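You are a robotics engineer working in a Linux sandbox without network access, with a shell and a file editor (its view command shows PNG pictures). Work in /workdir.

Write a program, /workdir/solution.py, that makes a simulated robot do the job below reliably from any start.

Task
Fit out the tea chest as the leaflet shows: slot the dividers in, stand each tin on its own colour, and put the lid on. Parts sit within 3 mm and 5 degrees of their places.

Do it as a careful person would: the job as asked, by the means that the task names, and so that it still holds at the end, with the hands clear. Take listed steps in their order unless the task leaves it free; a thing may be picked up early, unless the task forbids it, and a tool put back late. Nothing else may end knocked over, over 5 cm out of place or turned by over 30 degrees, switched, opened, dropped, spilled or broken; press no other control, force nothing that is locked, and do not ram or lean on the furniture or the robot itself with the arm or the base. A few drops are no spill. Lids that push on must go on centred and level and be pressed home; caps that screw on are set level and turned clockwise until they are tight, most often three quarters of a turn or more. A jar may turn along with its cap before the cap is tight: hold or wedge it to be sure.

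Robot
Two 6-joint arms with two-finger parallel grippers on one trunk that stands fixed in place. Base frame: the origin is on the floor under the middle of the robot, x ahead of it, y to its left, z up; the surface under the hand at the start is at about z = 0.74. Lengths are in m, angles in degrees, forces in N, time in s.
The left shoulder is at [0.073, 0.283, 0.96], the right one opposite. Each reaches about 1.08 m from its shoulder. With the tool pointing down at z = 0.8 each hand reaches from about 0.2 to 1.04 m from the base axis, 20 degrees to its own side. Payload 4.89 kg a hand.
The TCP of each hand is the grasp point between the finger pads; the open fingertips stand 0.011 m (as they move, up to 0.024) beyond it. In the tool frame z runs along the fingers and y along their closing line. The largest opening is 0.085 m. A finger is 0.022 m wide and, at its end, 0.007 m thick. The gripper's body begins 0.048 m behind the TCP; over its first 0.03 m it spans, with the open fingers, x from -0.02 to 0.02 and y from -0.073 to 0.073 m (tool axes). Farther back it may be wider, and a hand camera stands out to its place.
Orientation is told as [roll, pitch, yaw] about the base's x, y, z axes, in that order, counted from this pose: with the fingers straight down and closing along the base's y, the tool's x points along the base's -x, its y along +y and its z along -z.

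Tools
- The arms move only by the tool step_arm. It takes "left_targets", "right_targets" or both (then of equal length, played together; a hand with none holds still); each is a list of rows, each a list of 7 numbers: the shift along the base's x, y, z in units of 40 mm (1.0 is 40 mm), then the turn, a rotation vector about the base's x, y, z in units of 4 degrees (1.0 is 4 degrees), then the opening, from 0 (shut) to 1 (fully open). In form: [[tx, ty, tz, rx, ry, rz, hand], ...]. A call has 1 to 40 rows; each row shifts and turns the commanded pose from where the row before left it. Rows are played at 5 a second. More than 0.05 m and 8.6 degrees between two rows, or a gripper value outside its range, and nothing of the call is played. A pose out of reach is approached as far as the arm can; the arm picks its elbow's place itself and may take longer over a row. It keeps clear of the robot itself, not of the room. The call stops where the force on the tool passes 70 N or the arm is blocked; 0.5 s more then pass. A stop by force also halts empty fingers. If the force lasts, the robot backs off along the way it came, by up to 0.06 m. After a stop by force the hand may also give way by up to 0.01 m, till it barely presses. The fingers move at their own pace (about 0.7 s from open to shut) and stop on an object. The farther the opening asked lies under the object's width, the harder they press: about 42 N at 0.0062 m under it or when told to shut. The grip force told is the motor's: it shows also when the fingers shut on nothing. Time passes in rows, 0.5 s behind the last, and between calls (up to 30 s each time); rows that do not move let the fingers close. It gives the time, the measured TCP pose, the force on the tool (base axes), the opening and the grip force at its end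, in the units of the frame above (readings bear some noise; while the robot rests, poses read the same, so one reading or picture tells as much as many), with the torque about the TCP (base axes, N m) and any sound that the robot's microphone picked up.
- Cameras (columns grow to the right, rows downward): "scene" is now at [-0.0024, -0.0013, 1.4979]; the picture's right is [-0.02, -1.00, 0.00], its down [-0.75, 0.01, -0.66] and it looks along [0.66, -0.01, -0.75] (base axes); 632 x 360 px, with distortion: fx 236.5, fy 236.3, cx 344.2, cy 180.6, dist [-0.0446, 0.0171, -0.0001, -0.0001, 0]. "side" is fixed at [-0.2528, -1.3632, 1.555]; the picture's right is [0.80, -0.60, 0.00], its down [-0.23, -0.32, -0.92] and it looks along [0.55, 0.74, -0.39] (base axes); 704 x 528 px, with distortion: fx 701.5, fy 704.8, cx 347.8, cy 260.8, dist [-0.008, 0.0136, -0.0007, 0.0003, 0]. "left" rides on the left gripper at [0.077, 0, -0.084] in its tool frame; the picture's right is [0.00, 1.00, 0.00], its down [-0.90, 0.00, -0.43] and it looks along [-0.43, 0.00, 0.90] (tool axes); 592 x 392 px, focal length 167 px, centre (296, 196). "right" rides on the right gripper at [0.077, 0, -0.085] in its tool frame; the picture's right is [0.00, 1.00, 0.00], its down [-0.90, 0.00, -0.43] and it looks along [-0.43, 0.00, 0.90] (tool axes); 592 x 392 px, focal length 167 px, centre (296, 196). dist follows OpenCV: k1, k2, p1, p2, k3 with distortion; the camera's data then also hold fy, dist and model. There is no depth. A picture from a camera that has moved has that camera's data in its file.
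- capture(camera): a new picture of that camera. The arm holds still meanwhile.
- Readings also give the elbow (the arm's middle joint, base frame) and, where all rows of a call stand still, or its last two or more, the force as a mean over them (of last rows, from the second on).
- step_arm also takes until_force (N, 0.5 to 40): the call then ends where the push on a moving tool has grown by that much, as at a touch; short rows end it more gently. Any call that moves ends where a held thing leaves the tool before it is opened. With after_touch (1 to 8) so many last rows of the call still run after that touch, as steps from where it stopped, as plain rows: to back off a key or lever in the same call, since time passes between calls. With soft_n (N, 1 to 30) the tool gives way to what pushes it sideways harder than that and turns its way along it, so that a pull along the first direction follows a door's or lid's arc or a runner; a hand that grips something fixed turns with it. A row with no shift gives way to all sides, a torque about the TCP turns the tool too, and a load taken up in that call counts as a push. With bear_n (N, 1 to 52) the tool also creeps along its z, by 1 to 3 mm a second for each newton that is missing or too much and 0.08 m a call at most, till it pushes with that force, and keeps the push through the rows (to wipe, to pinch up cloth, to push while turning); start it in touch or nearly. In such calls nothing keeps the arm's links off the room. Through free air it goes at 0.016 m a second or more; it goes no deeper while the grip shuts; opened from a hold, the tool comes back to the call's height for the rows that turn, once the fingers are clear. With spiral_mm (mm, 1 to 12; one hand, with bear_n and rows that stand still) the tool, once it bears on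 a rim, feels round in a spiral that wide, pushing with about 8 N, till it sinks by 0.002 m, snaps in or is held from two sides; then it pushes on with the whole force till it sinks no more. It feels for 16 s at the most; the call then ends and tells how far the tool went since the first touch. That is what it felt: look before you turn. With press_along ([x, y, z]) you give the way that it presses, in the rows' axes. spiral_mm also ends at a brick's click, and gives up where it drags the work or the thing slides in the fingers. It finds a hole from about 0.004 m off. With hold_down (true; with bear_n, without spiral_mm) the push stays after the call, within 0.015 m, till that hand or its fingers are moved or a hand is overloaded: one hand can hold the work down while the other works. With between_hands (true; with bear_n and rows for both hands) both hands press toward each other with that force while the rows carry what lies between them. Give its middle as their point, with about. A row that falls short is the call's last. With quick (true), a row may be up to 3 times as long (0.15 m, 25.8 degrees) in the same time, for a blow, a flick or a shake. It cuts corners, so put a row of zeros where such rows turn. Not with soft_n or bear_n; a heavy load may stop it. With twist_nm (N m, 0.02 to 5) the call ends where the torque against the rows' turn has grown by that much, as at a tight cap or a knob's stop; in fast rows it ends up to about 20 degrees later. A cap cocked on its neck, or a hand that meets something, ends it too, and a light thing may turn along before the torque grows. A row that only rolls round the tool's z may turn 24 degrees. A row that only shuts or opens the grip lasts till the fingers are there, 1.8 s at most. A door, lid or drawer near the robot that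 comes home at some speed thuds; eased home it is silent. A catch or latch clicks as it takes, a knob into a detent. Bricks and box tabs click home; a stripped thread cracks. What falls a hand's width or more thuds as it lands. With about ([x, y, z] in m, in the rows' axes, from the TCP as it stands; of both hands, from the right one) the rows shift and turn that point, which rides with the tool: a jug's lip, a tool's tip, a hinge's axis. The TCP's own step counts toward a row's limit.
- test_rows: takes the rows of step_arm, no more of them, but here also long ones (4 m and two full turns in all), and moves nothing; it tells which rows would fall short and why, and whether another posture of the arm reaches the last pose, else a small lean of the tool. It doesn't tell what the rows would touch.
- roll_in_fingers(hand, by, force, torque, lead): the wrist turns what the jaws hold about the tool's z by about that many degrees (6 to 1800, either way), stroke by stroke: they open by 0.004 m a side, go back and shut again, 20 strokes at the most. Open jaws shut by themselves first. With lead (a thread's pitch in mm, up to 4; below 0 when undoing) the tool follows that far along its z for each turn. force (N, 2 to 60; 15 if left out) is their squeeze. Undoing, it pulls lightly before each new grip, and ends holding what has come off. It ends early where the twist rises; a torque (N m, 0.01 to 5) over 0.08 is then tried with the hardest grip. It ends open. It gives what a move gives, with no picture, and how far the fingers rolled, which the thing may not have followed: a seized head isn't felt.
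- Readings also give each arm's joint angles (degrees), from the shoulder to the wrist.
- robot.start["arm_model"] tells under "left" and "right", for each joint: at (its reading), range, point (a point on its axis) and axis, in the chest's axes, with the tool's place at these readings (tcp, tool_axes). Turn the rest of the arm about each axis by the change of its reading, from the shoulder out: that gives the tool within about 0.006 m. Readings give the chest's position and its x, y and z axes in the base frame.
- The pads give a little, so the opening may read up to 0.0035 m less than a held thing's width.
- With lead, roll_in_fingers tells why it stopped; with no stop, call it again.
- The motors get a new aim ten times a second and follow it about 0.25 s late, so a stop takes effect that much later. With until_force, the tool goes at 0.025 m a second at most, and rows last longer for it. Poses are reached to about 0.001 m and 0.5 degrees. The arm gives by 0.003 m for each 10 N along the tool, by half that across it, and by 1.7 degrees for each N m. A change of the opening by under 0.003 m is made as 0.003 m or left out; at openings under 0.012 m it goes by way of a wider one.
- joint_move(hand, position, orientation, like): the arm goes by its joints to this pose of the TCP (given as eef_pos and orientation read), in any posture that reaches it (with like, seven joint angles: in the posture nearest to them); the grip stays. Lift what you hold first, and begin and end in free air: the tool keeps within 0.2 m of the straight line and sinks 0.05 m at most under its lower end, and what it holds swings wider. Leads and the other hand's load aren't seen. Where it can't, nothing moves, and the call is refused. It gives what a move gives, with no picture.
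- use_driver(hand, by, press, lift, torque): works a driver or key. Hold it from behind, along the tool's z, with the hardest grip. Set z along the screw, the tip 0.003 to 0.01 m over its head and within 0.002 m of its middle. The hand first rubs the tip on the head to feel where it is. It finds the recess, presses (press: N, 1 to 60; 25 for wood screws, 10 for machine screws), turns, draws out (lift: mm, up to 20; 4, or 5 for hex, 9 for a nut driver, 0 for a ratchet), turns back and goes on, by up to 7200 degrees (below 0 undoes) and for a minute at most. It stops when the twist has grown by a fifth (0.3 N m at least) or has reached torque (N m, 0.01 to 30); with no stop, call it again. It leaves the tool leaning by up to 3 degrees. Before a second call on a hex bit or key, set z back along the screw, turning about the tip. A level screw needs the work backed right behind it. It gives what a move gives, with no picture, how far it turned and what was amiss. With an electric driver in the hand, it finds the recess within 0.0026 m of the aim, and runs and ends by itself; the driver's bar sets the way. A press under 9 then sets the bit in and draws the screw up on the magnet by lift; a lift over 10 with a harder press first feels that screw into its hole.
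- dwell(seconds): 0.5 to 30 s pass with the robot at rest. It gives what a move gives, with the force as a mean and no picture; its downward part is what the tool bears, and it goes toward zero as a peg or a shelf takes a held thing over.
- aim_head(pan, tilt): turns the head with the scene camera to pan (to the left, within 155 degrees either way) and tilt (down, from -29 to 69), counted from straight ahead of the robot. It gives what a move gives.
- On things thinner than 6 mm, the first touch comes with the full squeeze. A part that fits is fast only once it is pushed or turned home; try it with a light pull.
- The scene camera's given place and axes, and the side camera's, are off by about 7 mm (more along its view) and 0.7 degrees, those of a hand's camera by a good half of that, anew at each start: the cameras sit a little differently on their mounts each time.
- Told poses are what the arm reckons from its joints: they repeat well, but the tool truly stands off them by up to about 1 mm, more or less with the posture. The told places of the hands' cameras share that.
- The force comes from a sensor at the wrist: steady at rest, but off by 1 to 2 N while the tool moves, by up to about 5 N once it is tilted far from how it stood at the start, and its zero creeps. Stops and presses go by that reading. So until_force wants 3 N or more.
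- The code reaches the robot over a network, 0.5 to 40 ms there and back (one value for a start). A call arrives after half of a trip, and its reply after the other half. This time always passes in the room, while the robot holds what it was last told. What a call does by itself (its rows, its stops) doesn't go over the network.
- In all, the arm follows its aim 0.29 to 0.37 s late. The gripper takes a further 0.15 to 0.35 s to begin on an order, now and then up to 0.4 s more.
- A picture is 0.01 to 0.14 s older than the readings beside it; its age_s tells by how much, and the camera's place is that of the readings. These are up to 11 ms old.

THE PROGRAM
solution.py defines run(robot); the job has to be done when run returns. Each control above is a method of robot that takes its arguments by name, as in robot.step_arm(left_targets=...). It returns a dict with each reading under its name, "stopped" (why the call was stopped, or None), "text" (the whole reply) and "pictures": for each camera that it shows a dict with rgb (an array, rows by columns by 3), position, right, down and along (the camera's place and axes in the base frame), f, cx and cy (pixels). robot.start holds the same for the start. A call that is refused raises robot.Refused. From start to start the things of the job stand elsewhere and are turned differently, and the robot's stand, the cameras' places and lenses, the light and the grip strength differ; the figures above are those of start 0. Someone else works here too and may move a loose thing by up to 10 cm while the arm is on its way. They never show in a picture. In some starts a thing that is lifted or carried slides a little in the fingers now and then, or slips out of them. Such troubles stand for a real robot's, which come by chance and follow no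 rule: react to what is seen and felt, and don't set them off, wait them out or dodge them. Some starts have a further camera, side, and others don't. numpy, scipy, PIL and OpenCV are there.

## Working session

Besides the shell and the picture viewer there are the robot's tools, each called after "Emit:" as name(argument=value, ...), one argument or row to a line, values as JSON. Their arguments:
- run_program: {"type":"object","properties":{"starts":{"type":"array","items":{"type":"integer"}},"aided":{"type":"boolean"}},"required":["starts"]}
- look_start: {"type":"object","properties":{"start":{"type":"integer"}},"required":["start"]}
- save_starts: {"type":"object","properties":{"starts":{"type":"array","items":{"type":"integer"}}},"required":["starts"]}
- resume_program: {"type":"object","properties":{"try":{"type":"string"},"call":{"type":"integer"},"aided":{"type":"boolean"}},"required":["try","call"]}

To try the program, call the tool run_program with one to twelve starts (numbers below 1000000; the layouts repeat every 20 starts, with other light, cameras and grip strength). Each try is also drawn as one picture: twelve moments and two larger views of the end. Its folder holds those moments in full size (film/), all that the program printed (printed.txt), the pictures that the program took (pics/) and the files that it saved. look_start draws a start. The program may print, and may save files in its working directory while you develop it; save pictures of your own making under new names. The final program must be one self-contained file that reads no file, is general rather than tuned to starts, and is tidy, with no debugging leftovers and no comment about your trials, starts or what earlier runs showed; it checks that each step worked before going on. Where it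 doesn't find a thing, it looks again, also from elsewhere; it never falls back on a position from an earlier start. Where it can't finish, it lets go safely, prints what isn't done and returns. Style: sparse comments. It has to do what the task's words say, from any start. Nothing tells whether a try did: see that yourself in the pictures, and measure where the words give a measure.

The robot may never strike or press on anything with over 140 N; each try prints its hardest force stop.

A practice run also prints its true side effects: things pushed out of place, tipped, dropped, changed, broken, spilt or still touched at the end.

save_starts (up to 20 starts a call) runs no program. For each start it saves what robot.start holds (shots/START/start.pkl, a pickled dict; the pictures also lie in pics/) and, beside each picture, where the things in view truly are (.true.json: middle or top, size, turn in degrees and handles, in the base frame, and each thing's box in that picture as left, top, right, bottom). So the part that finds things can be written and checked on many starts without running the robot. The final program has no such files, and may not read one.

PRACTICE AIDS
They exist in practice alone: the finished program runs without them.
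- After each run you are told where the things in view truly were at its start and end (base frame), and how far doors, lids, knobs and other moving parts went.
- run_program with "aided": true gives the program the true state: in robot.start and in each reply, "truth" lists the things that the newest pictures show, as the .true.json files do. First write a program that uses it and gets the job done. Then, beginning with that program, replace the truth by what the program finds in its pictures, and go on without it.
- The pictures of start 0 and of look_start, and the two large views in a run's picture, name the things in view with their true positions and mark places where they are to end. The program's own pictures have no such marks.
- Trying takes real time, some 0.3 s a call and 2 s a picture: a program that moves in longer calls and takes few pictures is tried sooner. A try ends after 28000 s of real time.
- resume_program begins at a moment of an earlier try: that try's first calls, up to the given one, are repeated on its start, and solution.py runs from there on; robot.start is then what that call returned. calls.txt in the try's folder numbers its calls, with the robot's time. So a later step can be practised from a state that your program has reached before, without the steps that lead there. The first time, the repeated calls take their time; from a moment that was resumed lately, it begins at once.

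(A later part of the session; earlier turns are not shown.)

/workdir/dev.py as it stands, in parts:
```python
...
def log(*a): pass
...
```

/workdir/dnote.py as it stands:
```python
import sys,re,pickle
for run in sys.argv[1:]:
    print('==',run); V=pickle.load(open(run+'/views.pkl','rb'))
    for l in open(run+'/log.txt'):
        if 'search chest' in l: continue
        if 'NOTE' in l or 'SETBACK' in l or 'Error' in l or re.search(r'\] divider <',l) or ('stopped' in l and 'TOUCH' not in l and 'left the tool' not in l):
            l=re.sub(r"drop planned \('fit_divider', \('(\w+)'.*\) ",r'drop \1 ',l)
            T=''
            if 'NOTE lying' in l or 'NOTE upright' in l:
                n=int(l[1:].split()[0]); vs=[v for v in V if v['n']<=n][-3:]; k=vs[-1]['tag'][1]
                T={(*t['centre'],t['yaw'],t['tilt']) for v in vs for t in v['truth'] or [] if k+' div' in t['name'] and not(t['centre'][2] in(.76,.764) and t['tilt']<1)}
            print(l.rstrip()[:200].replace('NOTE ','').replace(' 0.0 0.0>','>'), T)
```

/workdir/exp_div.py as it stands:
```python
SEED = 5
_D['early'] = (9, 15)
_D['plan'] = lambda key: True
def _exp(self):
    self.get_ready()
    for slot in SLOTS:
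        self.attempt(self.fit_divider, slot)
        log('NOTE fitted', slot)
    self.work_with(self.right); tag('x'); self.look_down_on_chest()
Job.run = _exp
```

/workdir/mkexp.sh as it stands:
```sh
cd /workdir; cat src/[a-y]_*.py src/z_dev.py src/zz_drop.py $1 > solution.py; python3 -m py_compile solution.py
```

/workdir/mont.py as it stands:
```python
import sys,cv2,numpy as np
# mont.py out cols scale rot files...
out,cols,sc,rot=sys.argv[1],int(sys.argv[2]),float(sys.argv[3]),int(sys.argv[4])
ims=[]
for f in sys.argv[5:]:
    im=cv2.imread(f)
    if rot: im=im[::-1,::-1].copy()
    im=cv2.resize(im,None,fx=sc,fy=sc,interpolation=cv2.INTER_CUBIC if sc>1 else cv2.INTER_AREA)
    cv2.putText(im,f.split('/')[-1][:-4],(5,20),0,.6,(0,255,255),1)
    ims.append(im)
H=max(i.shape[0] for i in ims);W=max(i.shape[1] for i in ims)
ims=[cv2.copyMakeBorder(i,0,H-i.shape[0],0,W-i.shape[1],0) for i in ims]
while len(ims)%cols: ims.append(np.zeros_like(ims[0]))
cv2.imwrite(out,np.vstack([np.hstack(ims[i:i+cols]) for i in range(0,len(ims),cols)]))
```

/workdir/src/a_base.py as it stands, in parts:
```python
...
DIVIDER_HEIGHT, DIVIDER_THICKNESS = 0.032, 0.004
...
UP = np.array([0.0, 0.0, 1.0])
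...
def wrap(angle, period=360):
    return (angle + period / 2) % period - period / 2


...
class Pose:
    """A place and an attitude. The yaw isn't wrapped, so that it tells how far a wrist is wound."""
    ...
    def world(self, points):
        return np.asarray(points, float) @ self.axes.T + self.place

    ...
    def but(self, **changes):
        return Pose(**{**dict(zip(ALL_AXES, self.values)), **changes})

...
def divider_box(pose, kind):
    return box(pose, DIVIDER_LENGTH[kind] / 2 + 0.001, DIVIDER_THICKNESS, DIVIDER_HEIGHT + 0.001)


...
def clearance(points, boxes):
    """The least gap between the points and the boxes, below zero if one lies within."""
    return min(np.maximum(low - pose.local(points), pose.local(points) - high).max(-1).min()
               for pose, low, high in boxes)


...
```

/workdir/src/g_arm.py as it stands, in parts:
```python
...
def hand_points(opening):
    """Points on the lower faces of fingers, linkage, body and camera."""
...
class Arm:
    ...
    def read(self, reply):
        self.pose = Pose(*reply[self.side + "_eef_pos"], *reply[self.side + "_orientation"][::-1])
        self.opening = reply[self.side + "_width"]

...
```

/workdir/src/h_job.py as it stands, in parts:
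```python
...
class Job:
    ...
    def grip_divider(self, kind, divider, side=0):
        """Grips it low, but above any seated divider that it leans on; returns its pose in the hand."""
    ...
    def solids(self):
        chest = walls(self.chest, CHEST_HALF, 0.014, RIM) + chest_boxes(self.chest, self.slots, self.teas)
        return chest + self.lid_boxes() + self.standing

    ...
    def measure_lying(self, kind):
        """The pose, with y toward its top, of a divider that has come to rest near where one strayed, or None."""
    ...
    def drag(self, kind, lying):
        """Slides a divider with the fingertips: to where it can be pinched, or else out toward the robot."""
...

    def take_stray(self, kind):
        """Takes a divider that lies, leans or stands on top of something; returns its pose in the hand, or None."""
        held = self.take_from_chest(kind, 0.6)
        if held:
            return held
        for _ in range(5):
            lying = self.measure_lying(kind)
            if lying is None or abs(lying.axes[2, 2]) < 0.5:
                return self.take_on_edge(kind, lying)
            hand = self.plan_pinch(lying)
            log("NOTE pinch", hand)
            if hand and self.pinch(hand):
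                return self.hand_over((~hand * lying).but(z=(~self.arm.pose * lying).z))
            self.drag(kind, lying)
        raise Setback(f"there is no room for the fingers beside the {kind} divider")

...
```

```bash
cd /workdir && python3 dnote.py runs/036_start2 | grep -v "\] divider <" | cut -c1-200 | head -40; python3 dnote.py runs/036_start8 | grep -v "\] divider <" | cut -c1-200 | head -50
```

```text
== runs/036_start2
[14 29s] SETBACK the views of the chest don't agree 
[49 103s] drop long 9.0698 
[51 106s] SETBACK a part slipped out of the right hand 
[64 125s] lying <683.6 -159.3 758.1 | 175.9 0.6 36.8> 0.7936 0.3812 {(0.683, -0.161, 0.757, -4.0, 44)}
[64 125s] pinch None 
[64 125s] drag <683.6 -159.3 758.1 | -4.1> <684.9 -141.4 758.1 | 175.9 0.6 36.8> 
[80 159s] lying <682.8 -159.3 758.7 | 175.9 1.1 36.9> 0.7943 0.3845 {(0.683, -0.161, 0.757, -4.0, 44)}
[80 159s] pinch None 
[80 159s] drag <682.8 -159.3 758.7 | -4.1> <684.0 -141.3 758.7 | 175.9 1.1 36.9> 
[95 190s] lying <683.2 -159.1 758.0 | 175.9 0.7 36.7> 0.8032 0.3972 {(0.683, -0.161, 0.757, -4.0, 44)}
[95 190s] pinch None 
[95 190s] drag <683.2 -159.1 758.0 | -4.1> <684.4 -141.2 758.0 | 175.9 0.7 36.7> 
[109 221s] lying <683.0 -159.3 758.3 | 175.9 0.8 36.6> 0.8038 0.389 {(0.683, -0.161, 0.757, -4.0, 44)}
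[109 221s] pinch None 
[109 221s] drag <683.0 -159.3 758.3 | -4.1> <684.2 -141.3 758.3 | 175.9 0.8 36.6> 
[125 256s] lying <683.4 -159.3 758.2 | 175.9 1.0 36.5> 0.8188 0.3917 {(0.683, -0.161, 0.757, -4.0, 44)}
[125 256s] pinch None 
[125 256s] drag <683.4 -159.3 758.2 | -4.1> <684.7 -141.3 758.2 | 175.9 1.0 36.5> 
[130 268s] SETBACK there is no room for the fingers beside the long divider 
[143 289s] lying <683.9 -159.3 757.5 | 175.9 0.1 36.3> 0.8112 0.4049 {(0.683, -0.161, 0.757, -4.0, 44)}
[143 289s] pinch None 
[143 289s] drag <683.9 -159.3 757.5 | -4.1> <685.1 -141.4 757.5 | 175.9 0.1 36.3> 
[157 322s] lying <683.5 -159.3 758.2 | 175.9 0.9 36.5> 0.8162 0.3852 {(0.683, -0.161, 0.757, -4.0, 44)}
[157 322s] pinch None 
[157 322s] drag <683.5 -159.3 758.2 | -4.1> <684.8 -141.3 758.2 | 175.9 0.9 36.5> 
[175 359s] lying <683.3 -159.4 758.8 | 175.9 1.1 36.9> 0.8315 0.3732 {(0.683, -0.161, 0.757, -4.0, 44)}
[175 359s] pinch None 
[175 359s] drag <683.3 -159.4 758.8 | -4.1> <684.6 -141.5 758.8 | 175.9 1.1 36.9> 
[191 393s] lying <683.9 -159.3 758.0 | 175.9 0.7 36.6> 0.7959 0.3893 {(0.683, -0.161, 0.757, -4.0, 44)}
[191 393s] pinch None 
[191 393s] drag <683.9 -159.3 758.0 | -4.1> <685.2 -141.4 758.0 | 175.9 0.7 36.6> 
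[206 425s] lying <683.2 -159.1 756.7 | 175.8 0.9 36.4> 0.8143 0.4033 {(0.683, -0.161, 0.757, -4.0, 44)}
[206 425s] pinch None 
[206 425s] drag <683.2 -159.1 756.7 | -4.2> <684.5 -141.2 756.7 | 175.8 0.9 36.4> 
[211 440s] SETBACK there is no room for the fingers beside the long divider 
[222 459s] lying <683.7 -159.3 758.0 | 175.8 1.3 36.5> 0.8106 0.3992 {(0.683, -0.161, 0.757, -4.0, 44)}
[222 459s] pinch None 
[222 459s] drag <683.7 -159.3 758.0 | -4.2> <685.0 -141.4 758.0 | 175.8 1.3 36.5> 
[237 490s] lying <683.8 -159.4 758.2 | 175.9 0.7 36.9> 0.8079 0.3766 {(0.683, -0.161, 0.757, -4.0, 44)}
== runs/036_start8
[34 74s] drop long 14.4929 
[36 78s] SETBACK a part slipped out of the right hand 
[44 87s] upright <552.6 -17.4 773.7 | 46.9 20.3 0.2> 0.2273 <563.5 -5.7 767.8 | 46.9 20.3 0.2> 0.0012 {(0.56, -0.024, 0.783, 31.0, 78)}
[54 112s] lying <560.0 -24.3 780.5 | 31.3 17.7 10.2> 0.836 0.4322 {(0.56, -0.024, 0.783, 31.0, 78)}
[54 112s] pinch <609.7 1.6 784.6 | 31.3 17.7 10.2> 
[82 177s] fitted ('long', 0, 0.029, 0) 
[94 203s] drop long 12.1207 
[96 207s] SETBACK a part slipped out of the right hand 
[105 217s] upright <597.1 -46.5 744.2 | 22.5 1.2 0.0> 0.0 <609.2 -41.5 743.9 | 22.5 1.2 0.0> 0.0025 {(0.554, -0.078, 0.752, -4.0, 46)}
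[114 240s] lying <554.5 -77.6 752.2 | -4.4 0.5 43.5> 0.6056 0.4834 {(0.554, -0.078, 0.752, -4.0, 46)}
[114 240s] pinch None 
[114 240s] drag <554.5 -77.6 752.2 | -4.4> <434.8 -68.4 752.2 | -4.4> 
[134 281s] lying <552.6 -75.9 751.8 | -5.1 -0.5 37.1> 0.603 0.2704 {(0.552, -0.077, 0.752, -5.0, 49)}
[134 281s] pinch None 
[134 281s] drag <552.6 -75.9 751.8 | -5.1> <433.1 -65.3 751.8 | -5.1> 
[150 321s] lying <551.6 -74.8 750.8 | -5.7 -0.6 32.1> 0.6109 0.2332 {(0.551, -0.075, 0.751, -6.0, 53)}
[150 321s] pinch None 
[150 321s] drag <551.6 -74.8 750.8 | -5.7> <432.2 -62.9 750.8 | -5.7> 
[165 358s] lying <552.3 -73.8 748.4 | -6.2 -0.6 22.3> 0.6202 0.2797 {(0.551, -0.074, 0.749, -6.0, 63)}
[165 358s] pinch None 
[165 358s] drag <552.3 -73.8 748.4 | -6.2> <550.3 -91.7 748.4 | -6.2 -0.6 22.3> 
[183 393s] lying <551.5 -73.7 746.7 | -6.2 -0.1 18.1> 0.6482 0.3508 {(0.551, -0.074, 0.748, -6.0, 69)}
[183 393s] pinch None 
[183 393s] drag <551.5 -73.7 746.7 | -6.2> <432.2 -60.7 746.7 | -6.2> 
[188 413s] SETBACK there is no room for the fingers beside the long divider 
[201 434s] lying <552.2 -74.0 744.1 | -6.7 -0.5 9.2> 0.6396 0.29 {(0.551, -0.073, 0.745, -6.0, 78)}
[201 434s] pinch <500.0 -71.3 764.6 | -6.7 -0.5 9.2> 
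[203 446s] pinch touch 0.0107 
[204 447s] drag <552.2 -74.0 744.1 | -6.7> <550.1 -91.8 744.1 | -6.7 -0.5 9.2> 
[222 481s] lying <549.4 -83.6 741.7 | -1.4 0.4 -2.2> 0.7158 0.2467 {(0.549, -0.084, 0.742, -2.0, 90)}
[222 481s] pinch <497.6 -81.6 763.4 | -1.4 0.4 -2.2> 
[224 492s] pinch touch 0.012 
[225 494s] drag <549.4 -83.6 741.7 | -1.4> <549.0 -101.6 741.7 | -1.4 0.4 -2.2> 
[240 524s] lying <548.8 -93.5 741.4 | 0.6 0.5 -0.9> 0.7489 0.2535 {(0.549, -0.093, 0.742, 0.0, 90)}
[240 524s] pinch <496.9 -93.7 763.1 | 0.6 0.5 -0.9> 
[242 536s] pinch touch 0.0132 
[243 538s] drag <548.8 -93.5 741.4 | 0.6> <548.9 -111.5 741.4 | 0.6 0.5 -0.9> 
[260 565s] lying <549.8 -101.0 741.7 | 0.5 0.3 -3.0> 0.7702 0.2768 {(0.549, -0.101, 0.742, 0.0, 90)}
[260 565s] pinch <497.9 -100.3 763.2 | 0.5 0.3 -3.0> 
[262 576s] pinch touch 0.0119 
[263 578s] drag <549.8 -101.0 741.7 | 0.5> <429.8 -102.0 741.7 | 0.5> 
[279 609s] lying <432.9 -101.7 741.3 | 0.5 0.3 -1.1> 0.7348 0.293 {(0.433, -0.101, 0.742, 0.0, 90)}
[279 609s] pinch <381.0 -101.7 762.9 | 0.5 0.3 -1.1> 
[281 623s] pinch touch 0.0002 
[316 689s] fitted ('long', 0, -0.029, 0) 
[324 707s] drop short 9.2767 
[326 710s] SETBACK a part slipped out of the right hand 
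[338 728s] lying <804.0 38.1 769.6 | -9.9 15.9 -19.6> 1.043 0.0 {(0.576, -0.199, 0.77, 0.0, 0)}
[360 781s] fitted ('short', 0.031, 0, 90) 
```

```bash
cd /workdir && awk '/^\[64 /{f=1} f{print} /^\[80 /{exit}' runs/036_start2/log.txt | cut -c1-260 | head -40; ls runs/036_start2 | head -30; python3 mont.py v/a.png 2 1.3 0 runs/036_start2/w05[5-9]_r.png runs/036_start2/w06[0-4]_r.png
```

```text
[64 125s] NOTE lying <683.6 -159.3 758.1 | 175.9 0.6 36.8> 0.7936 0.3812
[64 125s] NOTE pinch None
[64 125s] NOTE drag <683.6 -159.3 758.1 | -4.1 0.0 0.0> <684.9 -141.4 758.1 | 175.9 0.6 36.8>
   65 r 6r [0.6831, -0.1594, 0.8287] [0.2, 0.1, 86.1] w 0.0297 0.0 F [0.4, 0.2, 0.7] [-0.05, 0.07, -0.02] ERR -0.5 -0.1 0.4 0.2 0.1 0.2
   66 r 18r [0.6839, -0.1587, 0.7919] [0.2, 0.0, 86.2] w 0.0297 0.0 F [0.2, 1.0, 0.7] [0.02, 0.03, 0.03] stopped in row 15 (right hand): TOUCH ERR 0.3 0.6 -0.0 0.3 0.0 0.2
   67 r 1r [0.6838, -0.1589, 0.792] [0.2, 0.0, 86.2] w 0.0297 0.1 F [-0.2, 2.8, 4.8] [0.0, 0.04, 0.02] ERR 0.2 0.4 2.1 0.3 0.0 0.2
   68 r 5r [0.685, -0.141, 0.7902] [0.2, 0.1, 86.1] w 0.0297 0.0 F [0.2, -0.2, -0.1] [0.03, 0.01, -0.03] ERR 0.1 0.4 0.3 0.2 0.1 0.2
   69 r 4r [0.6845, -0.1409, 0.8399] [0.2, 0.1, 86.1] w 0.0297 0.0 F [0.2, -0.1, 0.0] [0.01, 0.02, -0.01] ERR -0.4 0.5 -0.0 0.2 0.1 0.2
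   70 r 27r [0.6848, -0.129, 0.8961] [-0.1, -0.2, -90.1] w 0.0847 0.1 F [0.7, -0.3, 0.4] [0.04, 0.12, -0.03] ERR -0.1 -0.6 -0.3 -0.1 -0.2 -0.1
   72 r 14r [0.7014, -0.2321, 0.8966] [-0.2, 0.1, 0.0] w 0.0847 0.0 F [0.3, 0.4, -0.2] [-0.05, 0.08, -0.01] ERR -0.5 -0.7 0.2 0.0 0.1 -0.2
   73 r 3r [0.7015, -0.2322, 0.8967] [-0.2, 0.1, 0.0] w 0.0847 0.0 F [0.0, 0.3, -0.2] [-0.06, 0.02, -0.01] ERR -0.4 -0.8 0.3 0.0 0.1 -0.2
   74 r 3r [0.7017, -0.2312, 0.8965] [-0.2, 0.1, 0.0] w 0.0847 0.1 F [-0.1, 0.1, -0.2] [-0.03, 0.01, 0.0] ERR -0.2 0.2 0.1 0.0 0.1 -0.2
   76 r 6r [0.6914, -0.1216, 0.8967] [0.1, 0.0, 0.0] w 0.0847 0.0 F [0.4, -0.4, 0.1] [0.06, 0.06, -0.01] ERR -0.5 -0.2 0.3 0.0 0.0 0.1
   78 r 14r [0.6848, -0.1255, 0.8964] [0.2, 0.0, 90.0] w 0.0847 0.0 F [0.5, 0.2, 0.1] [0.0, 0.1, 0.0] ERR -0.1 -1.1 -0.0 0.0 0.0 0.2
   79 r 3r [0.6848, -0.1245, 0.8965] [0.2, 0.0, 89.9] w 0.0847 0.1 F [0.3, 0.1, 0.2] [-0.01, 0.04, -0.01] ERR -0.1 -0.1 0.1 -0.1 0.0 0.2
[80 159s] NOTE lying <682.8 -159.3 758.7 | 175.9 1.1 36.9> 0.7943 0.3845
calls.txt
film
film.png
log.txt
pics
printed.txt
solution.py
views.pkl
w004_l.png
w008_l.png
w010_l.png
w012_l.png
w014_l.png
w017_l.png
w019_l.png
w021_l.png
w023_l.png
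w025_l.png
w029_l.png
w033_r.png
w035_r.png
w037_r.png
w039_r.png
w041_r.png
w043_r.png
w046_r.png
w056_r.png
w058_r.png
w060_r.png
w064_r.png
```

View /workdir/v/a.png

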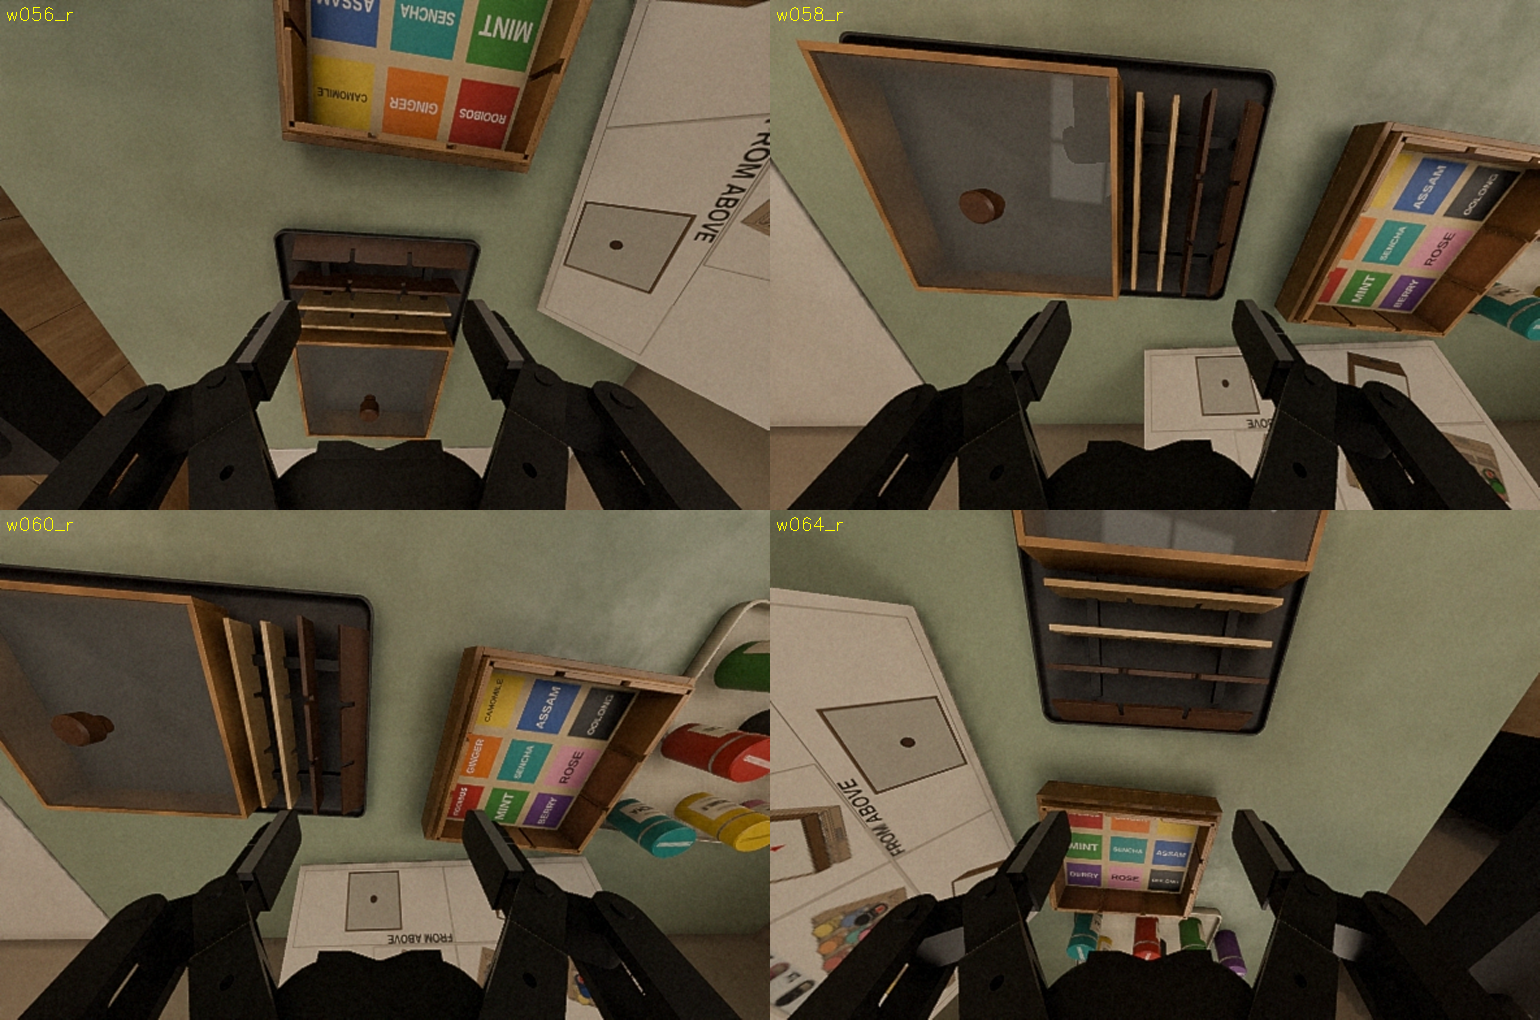

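```bash
cd /workdir && python3 - <<'E'
p='src/h_job.py'; s=open(p).read()
def rep(old,new):
    global s
    assert s.count(old)==1,(s.count(old),old)
    s=s.replace(old,new)
rep('''    def take_stray(self, kind):
''','''    def take_leaning(self, kind, lying):
        """Rights a divider that leans steeply by closing the fingers on its top edge, if there is room for them."""
        top = lying * Pose(y=DIVIDER_HEIGHT / 2, roll=-90)
        top = top if abs(wrap(top.yaw)) < 90 else top * Pose(yaw=180)
        top = top.but(yaw=wrap(top.yaw), roll=top.roll * 0.4) * Pose(y=np.sign(top.roll) * 0.003)
        if lying.axes[2, 1] < 0.5 or clearance(top.world(hand_points(0.02) + 0.013 * UP), self.solids()) < 0.001:
            return None
        log("NOTE leaning", top)
        self.arm.asked_opening = 0.02
        return self.grip_divider(kind, top * Pose(z=0.009 - DIVIDER_HEIGHT))

    def take_stray(self, kind):
''')
rep('''        for _ in range(5):
            lying = self.measure_lying(kind)
''','''        for drags in range(5):
            lying = self.measure_lying(kind)
''')
rep('''            self.drag(kind, lying)
''','''            held = drags and self.take_leaning(kind, lying)
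            if held:
                return held
            self.drag(kind, lying)
''')
open(p,'w').write(s)
E
sh mkexp.sh exp_div.py; python3 - <<'E'
import sys; sys.argv=['x']
from dev import *
ly=Pose(.6836,-.1593,.7581,175.9,.6,36.8)
top=ly*Pose(y=.016,roll=-90); print(top, ly.axes[2,1])
top = top if abs(wrap(top.yaw)) < 90 else top * Pose(yaw=180); print(top)
top = top.but(yaw=wrap(top.yaw), roll=top.roll * 0.4) * Pose(y=np.sign(top.roll) * 0.003); print(top)
E
sed -n '/def measure_lying/,/def plan_pinch/p' src/h_job.py
```

```text
<682.6 -172.1 767.7 | 175.9 0.6 -53.2> 0.598990753671606
<682.6 -172.1 767.7 | 355.9 -0.6 53.2>
<682.8 -169.3 768.8 | -4.1 -0.6 21.3>
    def measure_lying(self, kind):
        """The pose, with y toward its top, of a divider that has come to rest near where one strayed, or None."""
        tag("lying", kind)
        self.arm.asked_opening = MAX_OPENING
        near = Pose(self.stray.x, min(self.stray.y, 0.12), self.table)
        views = [self.look_from(Pose(near.x + dx, near.y + dy, near.z + 0.24, yaw))
                 for dx, dy, yaw in ((0, 0.09, -90), (-0.06, -0.09, 0), (-0.07, 0.02, 0), (0, -0.06, 90))]
        lying, score = fit_lying(views, kind, near, self.solids())
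        lying, notches = best_of([find_notches(views, kind, lying * Pose(yaw=turn), self.solids()) for turn in (0, 180)])
        log("NOTE lying", lying, score, notches)
        if score < 0.15 + 0.15 * abs(lying.axes[2, 2]) or notches < (0.2 if self.over_chest(lying) else 0.08):
            return None
        self.stray = lying
        return lying if kind == "long" else lying * Pose(yaw=180)

    def plan_pinch(self, lying):
```

```bash
cd /workdir && python3 - <<'E'
import sys; sys.argv=['x']
from dev import *
ly=Pose(.6836,-.1593,.7581,175.9,.6,36.8)
for fac in (.2,.3,.4):
  for op in (.016,.02):
    top=ly*Pose(y=.016,roll=-90)* Pose(yaw=180)
    top = top.but(yaw=wrap(top.yaw), roll=top.roll * fac) * Pose(y=np.sign(top.roll) * 0.003)
    pts=top.world(hand_points(op) + 0.013 * UP)
    print(fac,op,clearance(pts,[divider_box(Pose(.677,-.2,.744,-4),'long')]),pts[:,2].min())
E
```

```text
0.2 0.016 0.006882810341766099 0.7546834836521048
0.2 0.02 0.004895353913794176 0.7544304823172834
0.3 0.016 0.007434862233418075 0.7538314114245852
0.3 0.02 0.005479422684167326 0.7533952368779682
0.4 0.016 0.00813161248722525 0.7530976885239317
0.4 0.02 0.006225036342556738 0.7524820985016157
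```

Emit:
run_program(
  starts=[2,4,17,19],
  aided=true,
)

```text
start 2: the program ran to its end; ended at 743 s after 336 calls; force stops 0; side effects: none; picture: runs/037_start2/film.png
truly, at the start (base frame, m): tea chest middle [0.643, 0.003, 0.761], turned 172.0 degrees; long divider middle [0.679, -0.172, 0.76], turned -4.0 degrees; short divider middle [0.675, -0.228, 0.76], turned -4.0 degrees; long divider middle [0.677, -0.2, 0.76], turned -4.0 degrees; short divider middle [0.673, -0.256, 0.76], turned -4.0 degrees; rooibos tin middle [0.696, 0.206, 0.772], turned -106.0 degrees; ginger tin middle [0.641, 0.372, 0.772], turned -123.0 degrees; camomile tin middle [0.784, 0.272, 0.772], turned -72.0 degrees; mint tin middle [0.619, 0.217, 0.772], turned -89.0 degrees; sencha tin middle [0.794, 0.186, 0.772], turned -88.0 degrees; assam tin middle [0.718, 0.36, 0.772], turned -72.0 degrees; berry tin middle [0.55, 0.264, 0.768], turned 169.0 degrees; rose tin middle [0.796, 0.349, 0.772], turned -89.0 degrees; oolong tin middle [0.682, 0.281, 0.772], turned 157.0 degrees; glazed lid middle [0.665, -0.377, 0.776], turned -94.0 degrees; black tray middle [0.669, -0.317, 0.747], turned -94.0 degrees
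truly, at the end (base frame, m): tea chest middle [0.643, 0.002, 0.761], turned 173.0 degrees; long divider middle [0.639, -0.027, 0.764], turned -7.0 degrees; short divider middle [0.612, 0.006, 0.764], turned 83.0 degrees; long divider middle [0.647, 0.031, 0.764], turned -7.0 degrees; short divider middle [0.674, -0.002, 0.764], turned 83.0 degrees; rooibos tin middle [0.696, 0.206, 0.772], turned -106.0 degrees; ginger tin middle [0.641, 0.372, 0.772], turned -123.0 degrees; camomile tin middle [0.784, 0.272, 0.772], turned -72.0 degrees; mint tin middle [0.619, 0.217, 0.772], turned -89.0 degrees; sencha tin middle [0.794, 0.186, 0.772], turned -88.0 degrees; assam tin middle [0.718, 0.36, 0.772], turned -72.0 degrees; berry tin middle [0.55, 0.264, 0.768], turned 169.0 degrees; rose tin middle [0.796, 0.349, 0.772], turned -89.0 degrees; oolong tin middle [0.682, 0.281, 0.772], turned 157.0 degrees; glazed lid middle [0.665, -0.381, 0.776], turned -94.0 degrees; leaflet middle [0.978, -0.04, 0.873], turned -88.0 degrees
Setback: a part slipped out of the right hand.
Setback: a part slipped out of the right hand.
Setback: a part slipped out of the right hand.
Setback: a part slipped out of the right hand.
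Setback: a part slipped out of the right hand.
END calls 336 cpu 129

start 4: the program ran to its end; ended at 821 s after 376 calls; force stops 0; side effects: none; picture: runs/037_start4/film.png
truly, at the start (base frame, m): tea chest middle [0.541, -0.001, 0.761], turned 87.0 degrees; long divider middle [0.538, -0.176, 0.76], turned 8.0 degrees; short divider middle [0.546, -0.231, 0.76], turned 8.0 degrees; long divider middle [0.542, -0.204, 0.76], turned 8.0 degrees; short divider middle [0.549, -0.259, 0.76], turned 8.0 degrees; rooibos tin middle [0.662, 0.176, 0.772], turned -116.0 degrees; ginger tin middle [0.597, 0.347, 0.772], turned -118.0 degrees; camomile tin middle [0.766, 0.267, 0.772], turned -94.0 degrees; mint tin middle [0.59, 0.192, 0.772], turned -84.0 degrees; sencha tin middle [0.746, 0.184, 0.772], turned -118.0 degrees; assam tin middle [0.675, 0.344, 0.772], turned -67.0 degrees; berry tin middle [0.508, 0.253, 0.768], turned 1.0 degrees; rose tin middle [0.753, 0.34, 0.772], turned -84.0 degrees; oolong tin middle [0.671, 0.266, 0.772], turned -118.0 degrees; glazed lid middle [0.566, -0.379, 0.776], turned -82.0 degrees; cream tray middle [0.671, 0.266, 0.747], turned -93.0 degrees
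truly, at the end (base frame, m): tea chest middle [0.603, -0.003, 0.761], turned 91.0 degrees; long divider middle [0.574, -0.004, 0.764], turned -89.0 degrees; short divider middle [0.602, 0.028, 0.764], turned 1.0 degrees; long divider middle [0.632, -0.002, 0.764], turned -89.0 degrees; short divider middle [0.603, -0.034, 0.764], turned 1.0 degrees; rooibos tin middle [0.662, 0.176, 0.772], turned -116.0 degrees; ginger tin middle [0.597, 0.347, 0.772], turned -118.0 degrees; camomile tin middle [0.766, 0.267, 0.772], turned -94.0 degrees; mint tin middle [0.59, 0.192, 0.772], turned -84.0 degrees; sencha tin middle [0.746, 0.184, 0.772], turned -118.0 degrees; assam tin middle [0.675, 0.344, 0.772], turned -67.0 degrees; berry tin middle [0.508, 0.253, 0.768], turned 1.0 degrees; rose tin middle [0.753, 0.34, 0.772], turned -84.0 degrees; oolong tin middle [0.671, 0.266, 0.772], turned -118.0 degrees; glazed lid middle [0.566, -0.387, 0.776], turned -83.0 degrees; leaflet middle [0.916, -0.065, 0.873], turned -90.0 degrees
Setback: the views of the chest don't agree.
Setback: a part slipped out of the right hand.
Setback: a part slipped out of the right hand.
Setback: a part slipped out of the right hand.
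Setback: a part slipped out of the right hand.
END calls 376 cpu 119

start 17: the program ran to its end; ended at 622 s after 282 calls; force stops 0; side effects: none; picture: runs/037_start17/film.png
truly, at the start (base frame, m): tea chest middle [0.624, 0.007, 0.761], turned -96.0 degrees; long divider middle [0.682, -0.176, 0.76], turned -4.0 degrees; short divider middle [0.679, -0.232, 0.76], turned -4.0 degrees; long divider middle [0.68, -0.204, 0.76], turned -4.0 degrees; short divider middle [0.677, -0.26, 0.76], turned -4.0 degrees; rooibos tin middle [0.656, 0.227, 0.772], turned -3.0 degrees; ginger tin middle [0.6, 0.383, 0.772], turned -122.0 degrees; camomile tin middle [0.752, 0.295, 0.772], turned 111.0 degrees; mint tin middle [0.581, 0.228, 0.772], turned -88.0 degrees; sencha tin middle [0.736, 0.209, 0.772], turned -122.0 degrees; assam tin middle [0.677, 0.373, 0.772], turned -71.0 degrees; berry tin middle [0.59, 0.306, 0.772], turned -105.0 degrees; rose tin middle [0.755, 0.364, 0.772], turned -88.0 degrees; oolong tin middle [0.668, 0.296, 0.772], turned -122.0 degrees; glazed lid middle [0.668, -0.38, 0.776], turned -94.0 degrees; black tray middle [0.672, -0.32, 0.747], turned -94.0 degrees
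truly, at the end (base frame, m): tea chest middle [0.623, 0.006, 0.761], turned -96.0 degrees; long divider middle [0.595, 0.009, 0.764], turned -96.0 degrees; short divider middle [0.621, -0.025, 0.764], turned -6.0 degrees; long divider middle [0.653, 0.003, 0.764], turned 84.0 degrees; short divider middle [0.627, 0.037, 0.764], turned -6.0 degrees; rooibos tin middle [0.656, 0.227, 0.772], turned -3.0 degrees; ginger tin middle [0.6, 0.383, 0.772], turned -122.0 degrees; camomile tin middle [0.752, 0.295, 0.772], turned 111.0 degrees; mint tin middle [0.581, 0.228, 0.772], turned -88.0 degrees; sencha tin middle [0.736, 0.209, 0.772], turned -122.0 degrees; assam tin middle [0.677, 0.373, 0.772], turned -71.0 degrees; berry tin middle [0.59, 0.306, 0.772], turned -105.0 degrees; rose tin middle [0.755, 0.364, 0.772], turned -88.0 degrees; oolong tin middle [0.668, 0.296, 0.772], turned -122.0 degrees; glazed lid middle [0.668, -0.39, 0.776], turned -94.0 degrees; leaflet middle [0.923, -0.021, 0.873], turned -90.0 degrees
Setback: a part slipped out of the right hand.
Setback: a part slipped out of the right hand.
Setback: a part slipped out of the right hand.
Setback: a part slipped out of the right hand.
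END calls 282 cpu 113

start 19: the program ran to its end; ended at 900 s after 401 calls; force stops 0; side effects: none; picture: runs/037_start19/film.png
truly, at the start (base frame, m): tea chest middle [0.566, -0.002, 0.761], turned -87.0 degrees; long divider middle [0.576, -0.173, 0.76], turned -2.0 degrees; short divider middle [0.575, -0.229, 0.76], turned -2.0 degrees; long divider middle [0.576, -0.201, 0.76], turned -2.0 degrees; short divider middle [0.574, -0.257, 0.76], turned -2.0 degrees; rooibos tin middle [0.658, 0.178, 0.772], turned -99.0 degrees; ginger tin middle [0.584, 0.336, 0.772], turned -116.0 degrees; camomile tin middle [0.738, 0.254, 0.772], turned -65.0 degrees; mint tin middle [0.508, 0.298, 0.768], turned 167.0 degrees; sencha tin middle [0.756, 0.162, 0.772], turned 65.0 degrees; assam tin middle [0.662, 0.334, 0.772], turned -65.0 degrees; berry tin middle [0.582, 0.258, 0.772], turned -99.0 degrees; rose tin middle [0.74, 0.332, 0.772], turned -82.0 degrees; oolong tin middle [0.577, 0.19, 0.772], turned 141.0 degrees; glazed lid middle [0.57, -0.378, 0.776], turned -92.0 degrees; cream tray middle [0.66, 0.256, 0.747], turned -91.0 degrees
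truly, at the end (base frame, m): tea chest middle [0.566, -0.002, 0.761], turned -87.0 degrees; long divider middle [0.595, 0.0, 0.764], turned -87.0 degrees; short divider middle [0.568, -0.033, 0.764], turned 3.0 degrees; long divider middle [0.537, -0.003, 0.764], turned 93.0 degrees; short divider middle [0.565, 0.029, 0.764], turned 3.0 degrees; rooibos tin middle [0.658, 0.178, 0.772], turned -99.0 degrees; ginger tin middle [0.584, 0.336, 0.772], turned -116.0 degrees; camomile tin middle [0.738, 0.254, 0.772], turned -65.0 degrees; mint tin middle [0.508, 0.298, 0.768], turned 167.0 degrees; sencha tin middle [0.756, 0.162, 0.772], turned 65.0 degrees; assam tin middle [0.662, 0.334, 0.772], turned -65.0 degrees; berry tin middle [0.582, 0.258, 0.772], turned -99.0 degrees; rose tin middle [0.74, 0.332, 0.772], turned -82.0 degrees; oolong tin middle [0.577, 0.19, 0.772], turned 141.0 degrees; glazed lid middle [0.57, -0.394, 0.776], turned -91.0 degrees; leaflet middle [0.926, 0.013, 0.873], turned -90.0 degrees
Setback: a part slipped out of the right hand.
Setback: a part slipped out of the right hand.
Setback: a part slipped out of the right hand.
Setback: a part slipped out of the right hand.
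Setback: a part slipped out of the right hand.
Setback: a part slipped out of the right hand.
Setback: a part slipped out of the right hand.
END calls 401 cpu 121
```

```bash
cd /workdir && grep -h "leaning" runs/037_*/log.txt; python3 dnote.py runs/037_start19 runs/037_start2 | grep -v "\] divider <" | cut -c1-170 | head -80
```

```text
== runs/037_start19
[36 82s] drop long 9.7838 
[38 85s] SETBACK a part slipped out of the right hand 
[50 103s] lying <593.6 -124.6 742.0 | 1.4 0.3 0.7> 0.7433 0.2765 {(0.593, -0.125, 0.742, 1.0, 90)}
[50 103s] pinch None 
[50 103s] drag <593.6 -124.6 742.0 | 1.4> <594.0 -142.6 742.0 | 1.4 0.3 0.7> 
[64 136s] lying <594.2 -134.5 741.5 | -1.4 -0.1 1.0> 0.8207 0.2681 {(0.594, -0.135, 0.742, -2.0, 90)}
[64 136s] pinch <670.1 -136.7 762.9 | -1.4 -0.1 1.0> 
[67 150s] pinch touch 0.0138 
[68 152s] drag <594.2 -134.5 741.5 | -1.4> <474.2 -131.6 741.5 | -1.4> 
[88 195s] lying <474.5 -131.0 741.3 | -1.5 -0.3 1.8> 0.7203 0.3341 {(0.474, -0.131, 0.742, -2.0, 90)}
[88 195s] pinch <422.4 -130.4 762.3 | -1.5 -0.3 1.8> 
[90 210s] pinch touch 0.0011 
[116 266s] fitted ('long', 0, 0.029, 0) 
[124 290s] drop long 13.8911 
[126 295s] SETBACK a part slipped out of the right hand 
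[135 305s] upright <546.4 -118.3 748.8 | -29.5 9.3 1.3> 0.0 <563.2 -127.9 745.6 | -29.5 9.3 1.3> 0.107 {(0.529, -0.128, 0.742, 0.0, 90)}
[145 328s] lying <530.1 -127.8 741.6 | 180.4 0.1 -0.8> 0.7035 0.2775 {(0.529, -0.128, 0.742, 0.0, 90)}
[145 328s] pinch <454.1 -128.6 762.8 | 0.4 -0.1 0.8> 
[148 343s] pinch touch 0.0141 
[149 344s] drag <530.1 -127.8 741.6 | 0.4> <530.3 -145.8 741.6 | 180.4 0.1 -0.8> 
[165 372s] lying <530.9 -138.7 741.3 | 178.8 0.1 -0.9> 0.8173 0.2936 {(0.53, -0.139, 0.742, -2.0, 90)}
[165 372s] pinch <454.8 -137.5 762.4 | -1.2 -0.1 0.9> 
[169 388s] pinch touch 0.0145 
[170 389s] drag <530.9 -138.7 741.3 | -1.2> <410.9 -136.3 741.3 | -1.2> 
[186 426s] lying <411.8 -135.7 741.6 | 178.8 0.2 -1.1> 0.773 0.3511 {(0.411, -0.136, 0.742, -2.0, 90)}
[186 426s] pinch <359.7 -135.0 762.6 | -1.2 -0.2 1.1> 
[190 443s] pinch touch 0.0 
[220 510s] fitted ('long', 0, -0.029, 0) 
[232 536s] drop short 12.8811 
[234 540s] SETBACK a part slipped out of the right hand 
[246 558s] lying <572.5 -197.1 756.6 | 0.4 -0.3 -0.2> 0.9902 1.1519 {(0.572, -0.197, 0.756, 0.0, 90)}
[246 558s] pinch <520.4 -197.4 777.6 | 0.4 -0.3 -0.2> 
[249 573s] pinch touch -0.0009 
[253 579s] SETBACK a part slipped out of the right hand 
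[263 595s] lying <556.5 -132.8 742.5 | 177.5 -0.3 -0.2> 0.8291 0.3298 {(0.556, -0.133, 0.742, -3.0, 90)}
[263 595s] pinch None 
[263 595s] drag <556.5 -132.8 742.5 | -2.5> <436.6 -127.6 742.5 | -2.5> 
[278 633s] lying <437.9 -127.2 742.1 | 177.4 -0.1 0.3> 0.7306 0.3041 {(0.437, -0.128, 0.742, -3.0, 90)}
[278 633s] pinch <386.0 -124.7 763.5 | -2.6 0.1 -0.3> 
[281 648s] pinch touch -0.0006 
[308 703s] fitted ('short', 0.031, 0, 90) 
[323 730s] drop short 12.3389 
[325 734s] SETBACK a part slipped out of the right hand 
[336 751s] lying <567.6 -200.1 756.6 | 179.3 0.1 -0.2> 1.0133 1.1569 {(0.567, -0.2, 0.756, -1.0, 90)}
[336 751s] pinch <515.6 -199.5 777.7 | -0.7 -0.1 0.2> 
[338 764s] pinch touch -0.0013 
[342 771s] SETBACK a part slipped out of the right hand 
[352 786s] lying <500.7 -140.0 742.2 | 179.5 -0.1 1.1> 0.8281 0.3763 {(0.5, -0.141, 0.742, -1.0, 90)}
[352 786s] pinch <436.7 -139.1 763.7 | -0.5 0.1 -1.1> 
[354 801s] pinch touch -0.0006 
[358 806s] SETBACK a part slipped out of the right hand 
[371 826s] lying <487.6 -134.3 742.4 | 187.6 -0.3 0.4> 0.753 0.3219 {(0.487, -0.135, 0.742, 7.0, 90)}
[371 826s] pinch <436.2 -141.0 764.0 | 7.6 0.3 -0.4> 
[373 839s] pinch touch -0.0014 
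[396 890s] fitted ('short', -0.031, 0, 90) 
== runs/037_start2
[34 79s] drop long 9.0698 
[36 82s] SETBACK a part slipped out of the right hand 
[48 100s] lying <672.7 -146.2 756.9 | -4.0 0.4 38.2> 0.8518 0.4241 {(0.673, -0.146, 0.758, -4.0, 52)}
[48 100s] pinch None 
[48 100s] drag <672.7 -146.2 756.9 | -4.0> <602.8 -141.4 756.9 | -4.0 0.4 38.2> 
[63 134s] lying <673.1 -144.4 756.8 | -4.0 -0.3 24.2> 0.8869 0.2525 {(0.673, -0.145, 0.758, -4.0, 62)}
[63 134s] pinch <620.5 -149.5 775.9 | -4.0 -0.3 24.2> 
[65 147s] pinch touch 0.0085 
[66 149s] drag <673.1 -144.4 756.8 | -4.0> <674.3 -126.5 756.8 | -4.0 -0.3 24.2> 
[81 180s] lying <674.6 -134.6 749.3 | -4.0 -0.0 -31.7> 0.702 0.2356 {(0.675, -0.134, 0.75, -4.0, 122)}
[81 180s] pinch None 
[81 180s] drag <674.6 -134.6 749.3 | -4.0> <554.9 -126.2 749.3 | -4.0> 
[98 221s] lying <672.3 -128.5 741.5 | -4.4 -0.4 -1.6> 0.7279 0.218 {(0.673, -0.128, 0.742, -4.0, 90)}
[98 221s] pinch <748.0 -133.7 763.3 | -4.4 -0.4 -1.6> 
[100 234s] pinch touch 0.006 
[101 236s] drag <672.3 -128.5 741.5 | -4.4> <552.7 -119.3 741.5 | -4.4> 
[119 275s] lying <554.4 -118.5 740.9 | -4.1 0.1 1.2> 0.7196 0.2257 {(0.554, -0.118, 0.742, -4.0, 90)}
[119 275s] pinch <484.6 -113.9 762.2 | -4.1 0.1 1.2> 
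[121 291s] pinch touch 0.0006 
[151 350s] fitted ('long', 0, 0.029, 0) 
[163 378s] drop long 10.6811 
[164 379s] SETBACK a part slipped out of the right hand 
[176 397s] lying <676.7 -202.2 754.7 | 175.9 0.0 90.1> 0.402 0.4341 set()
```

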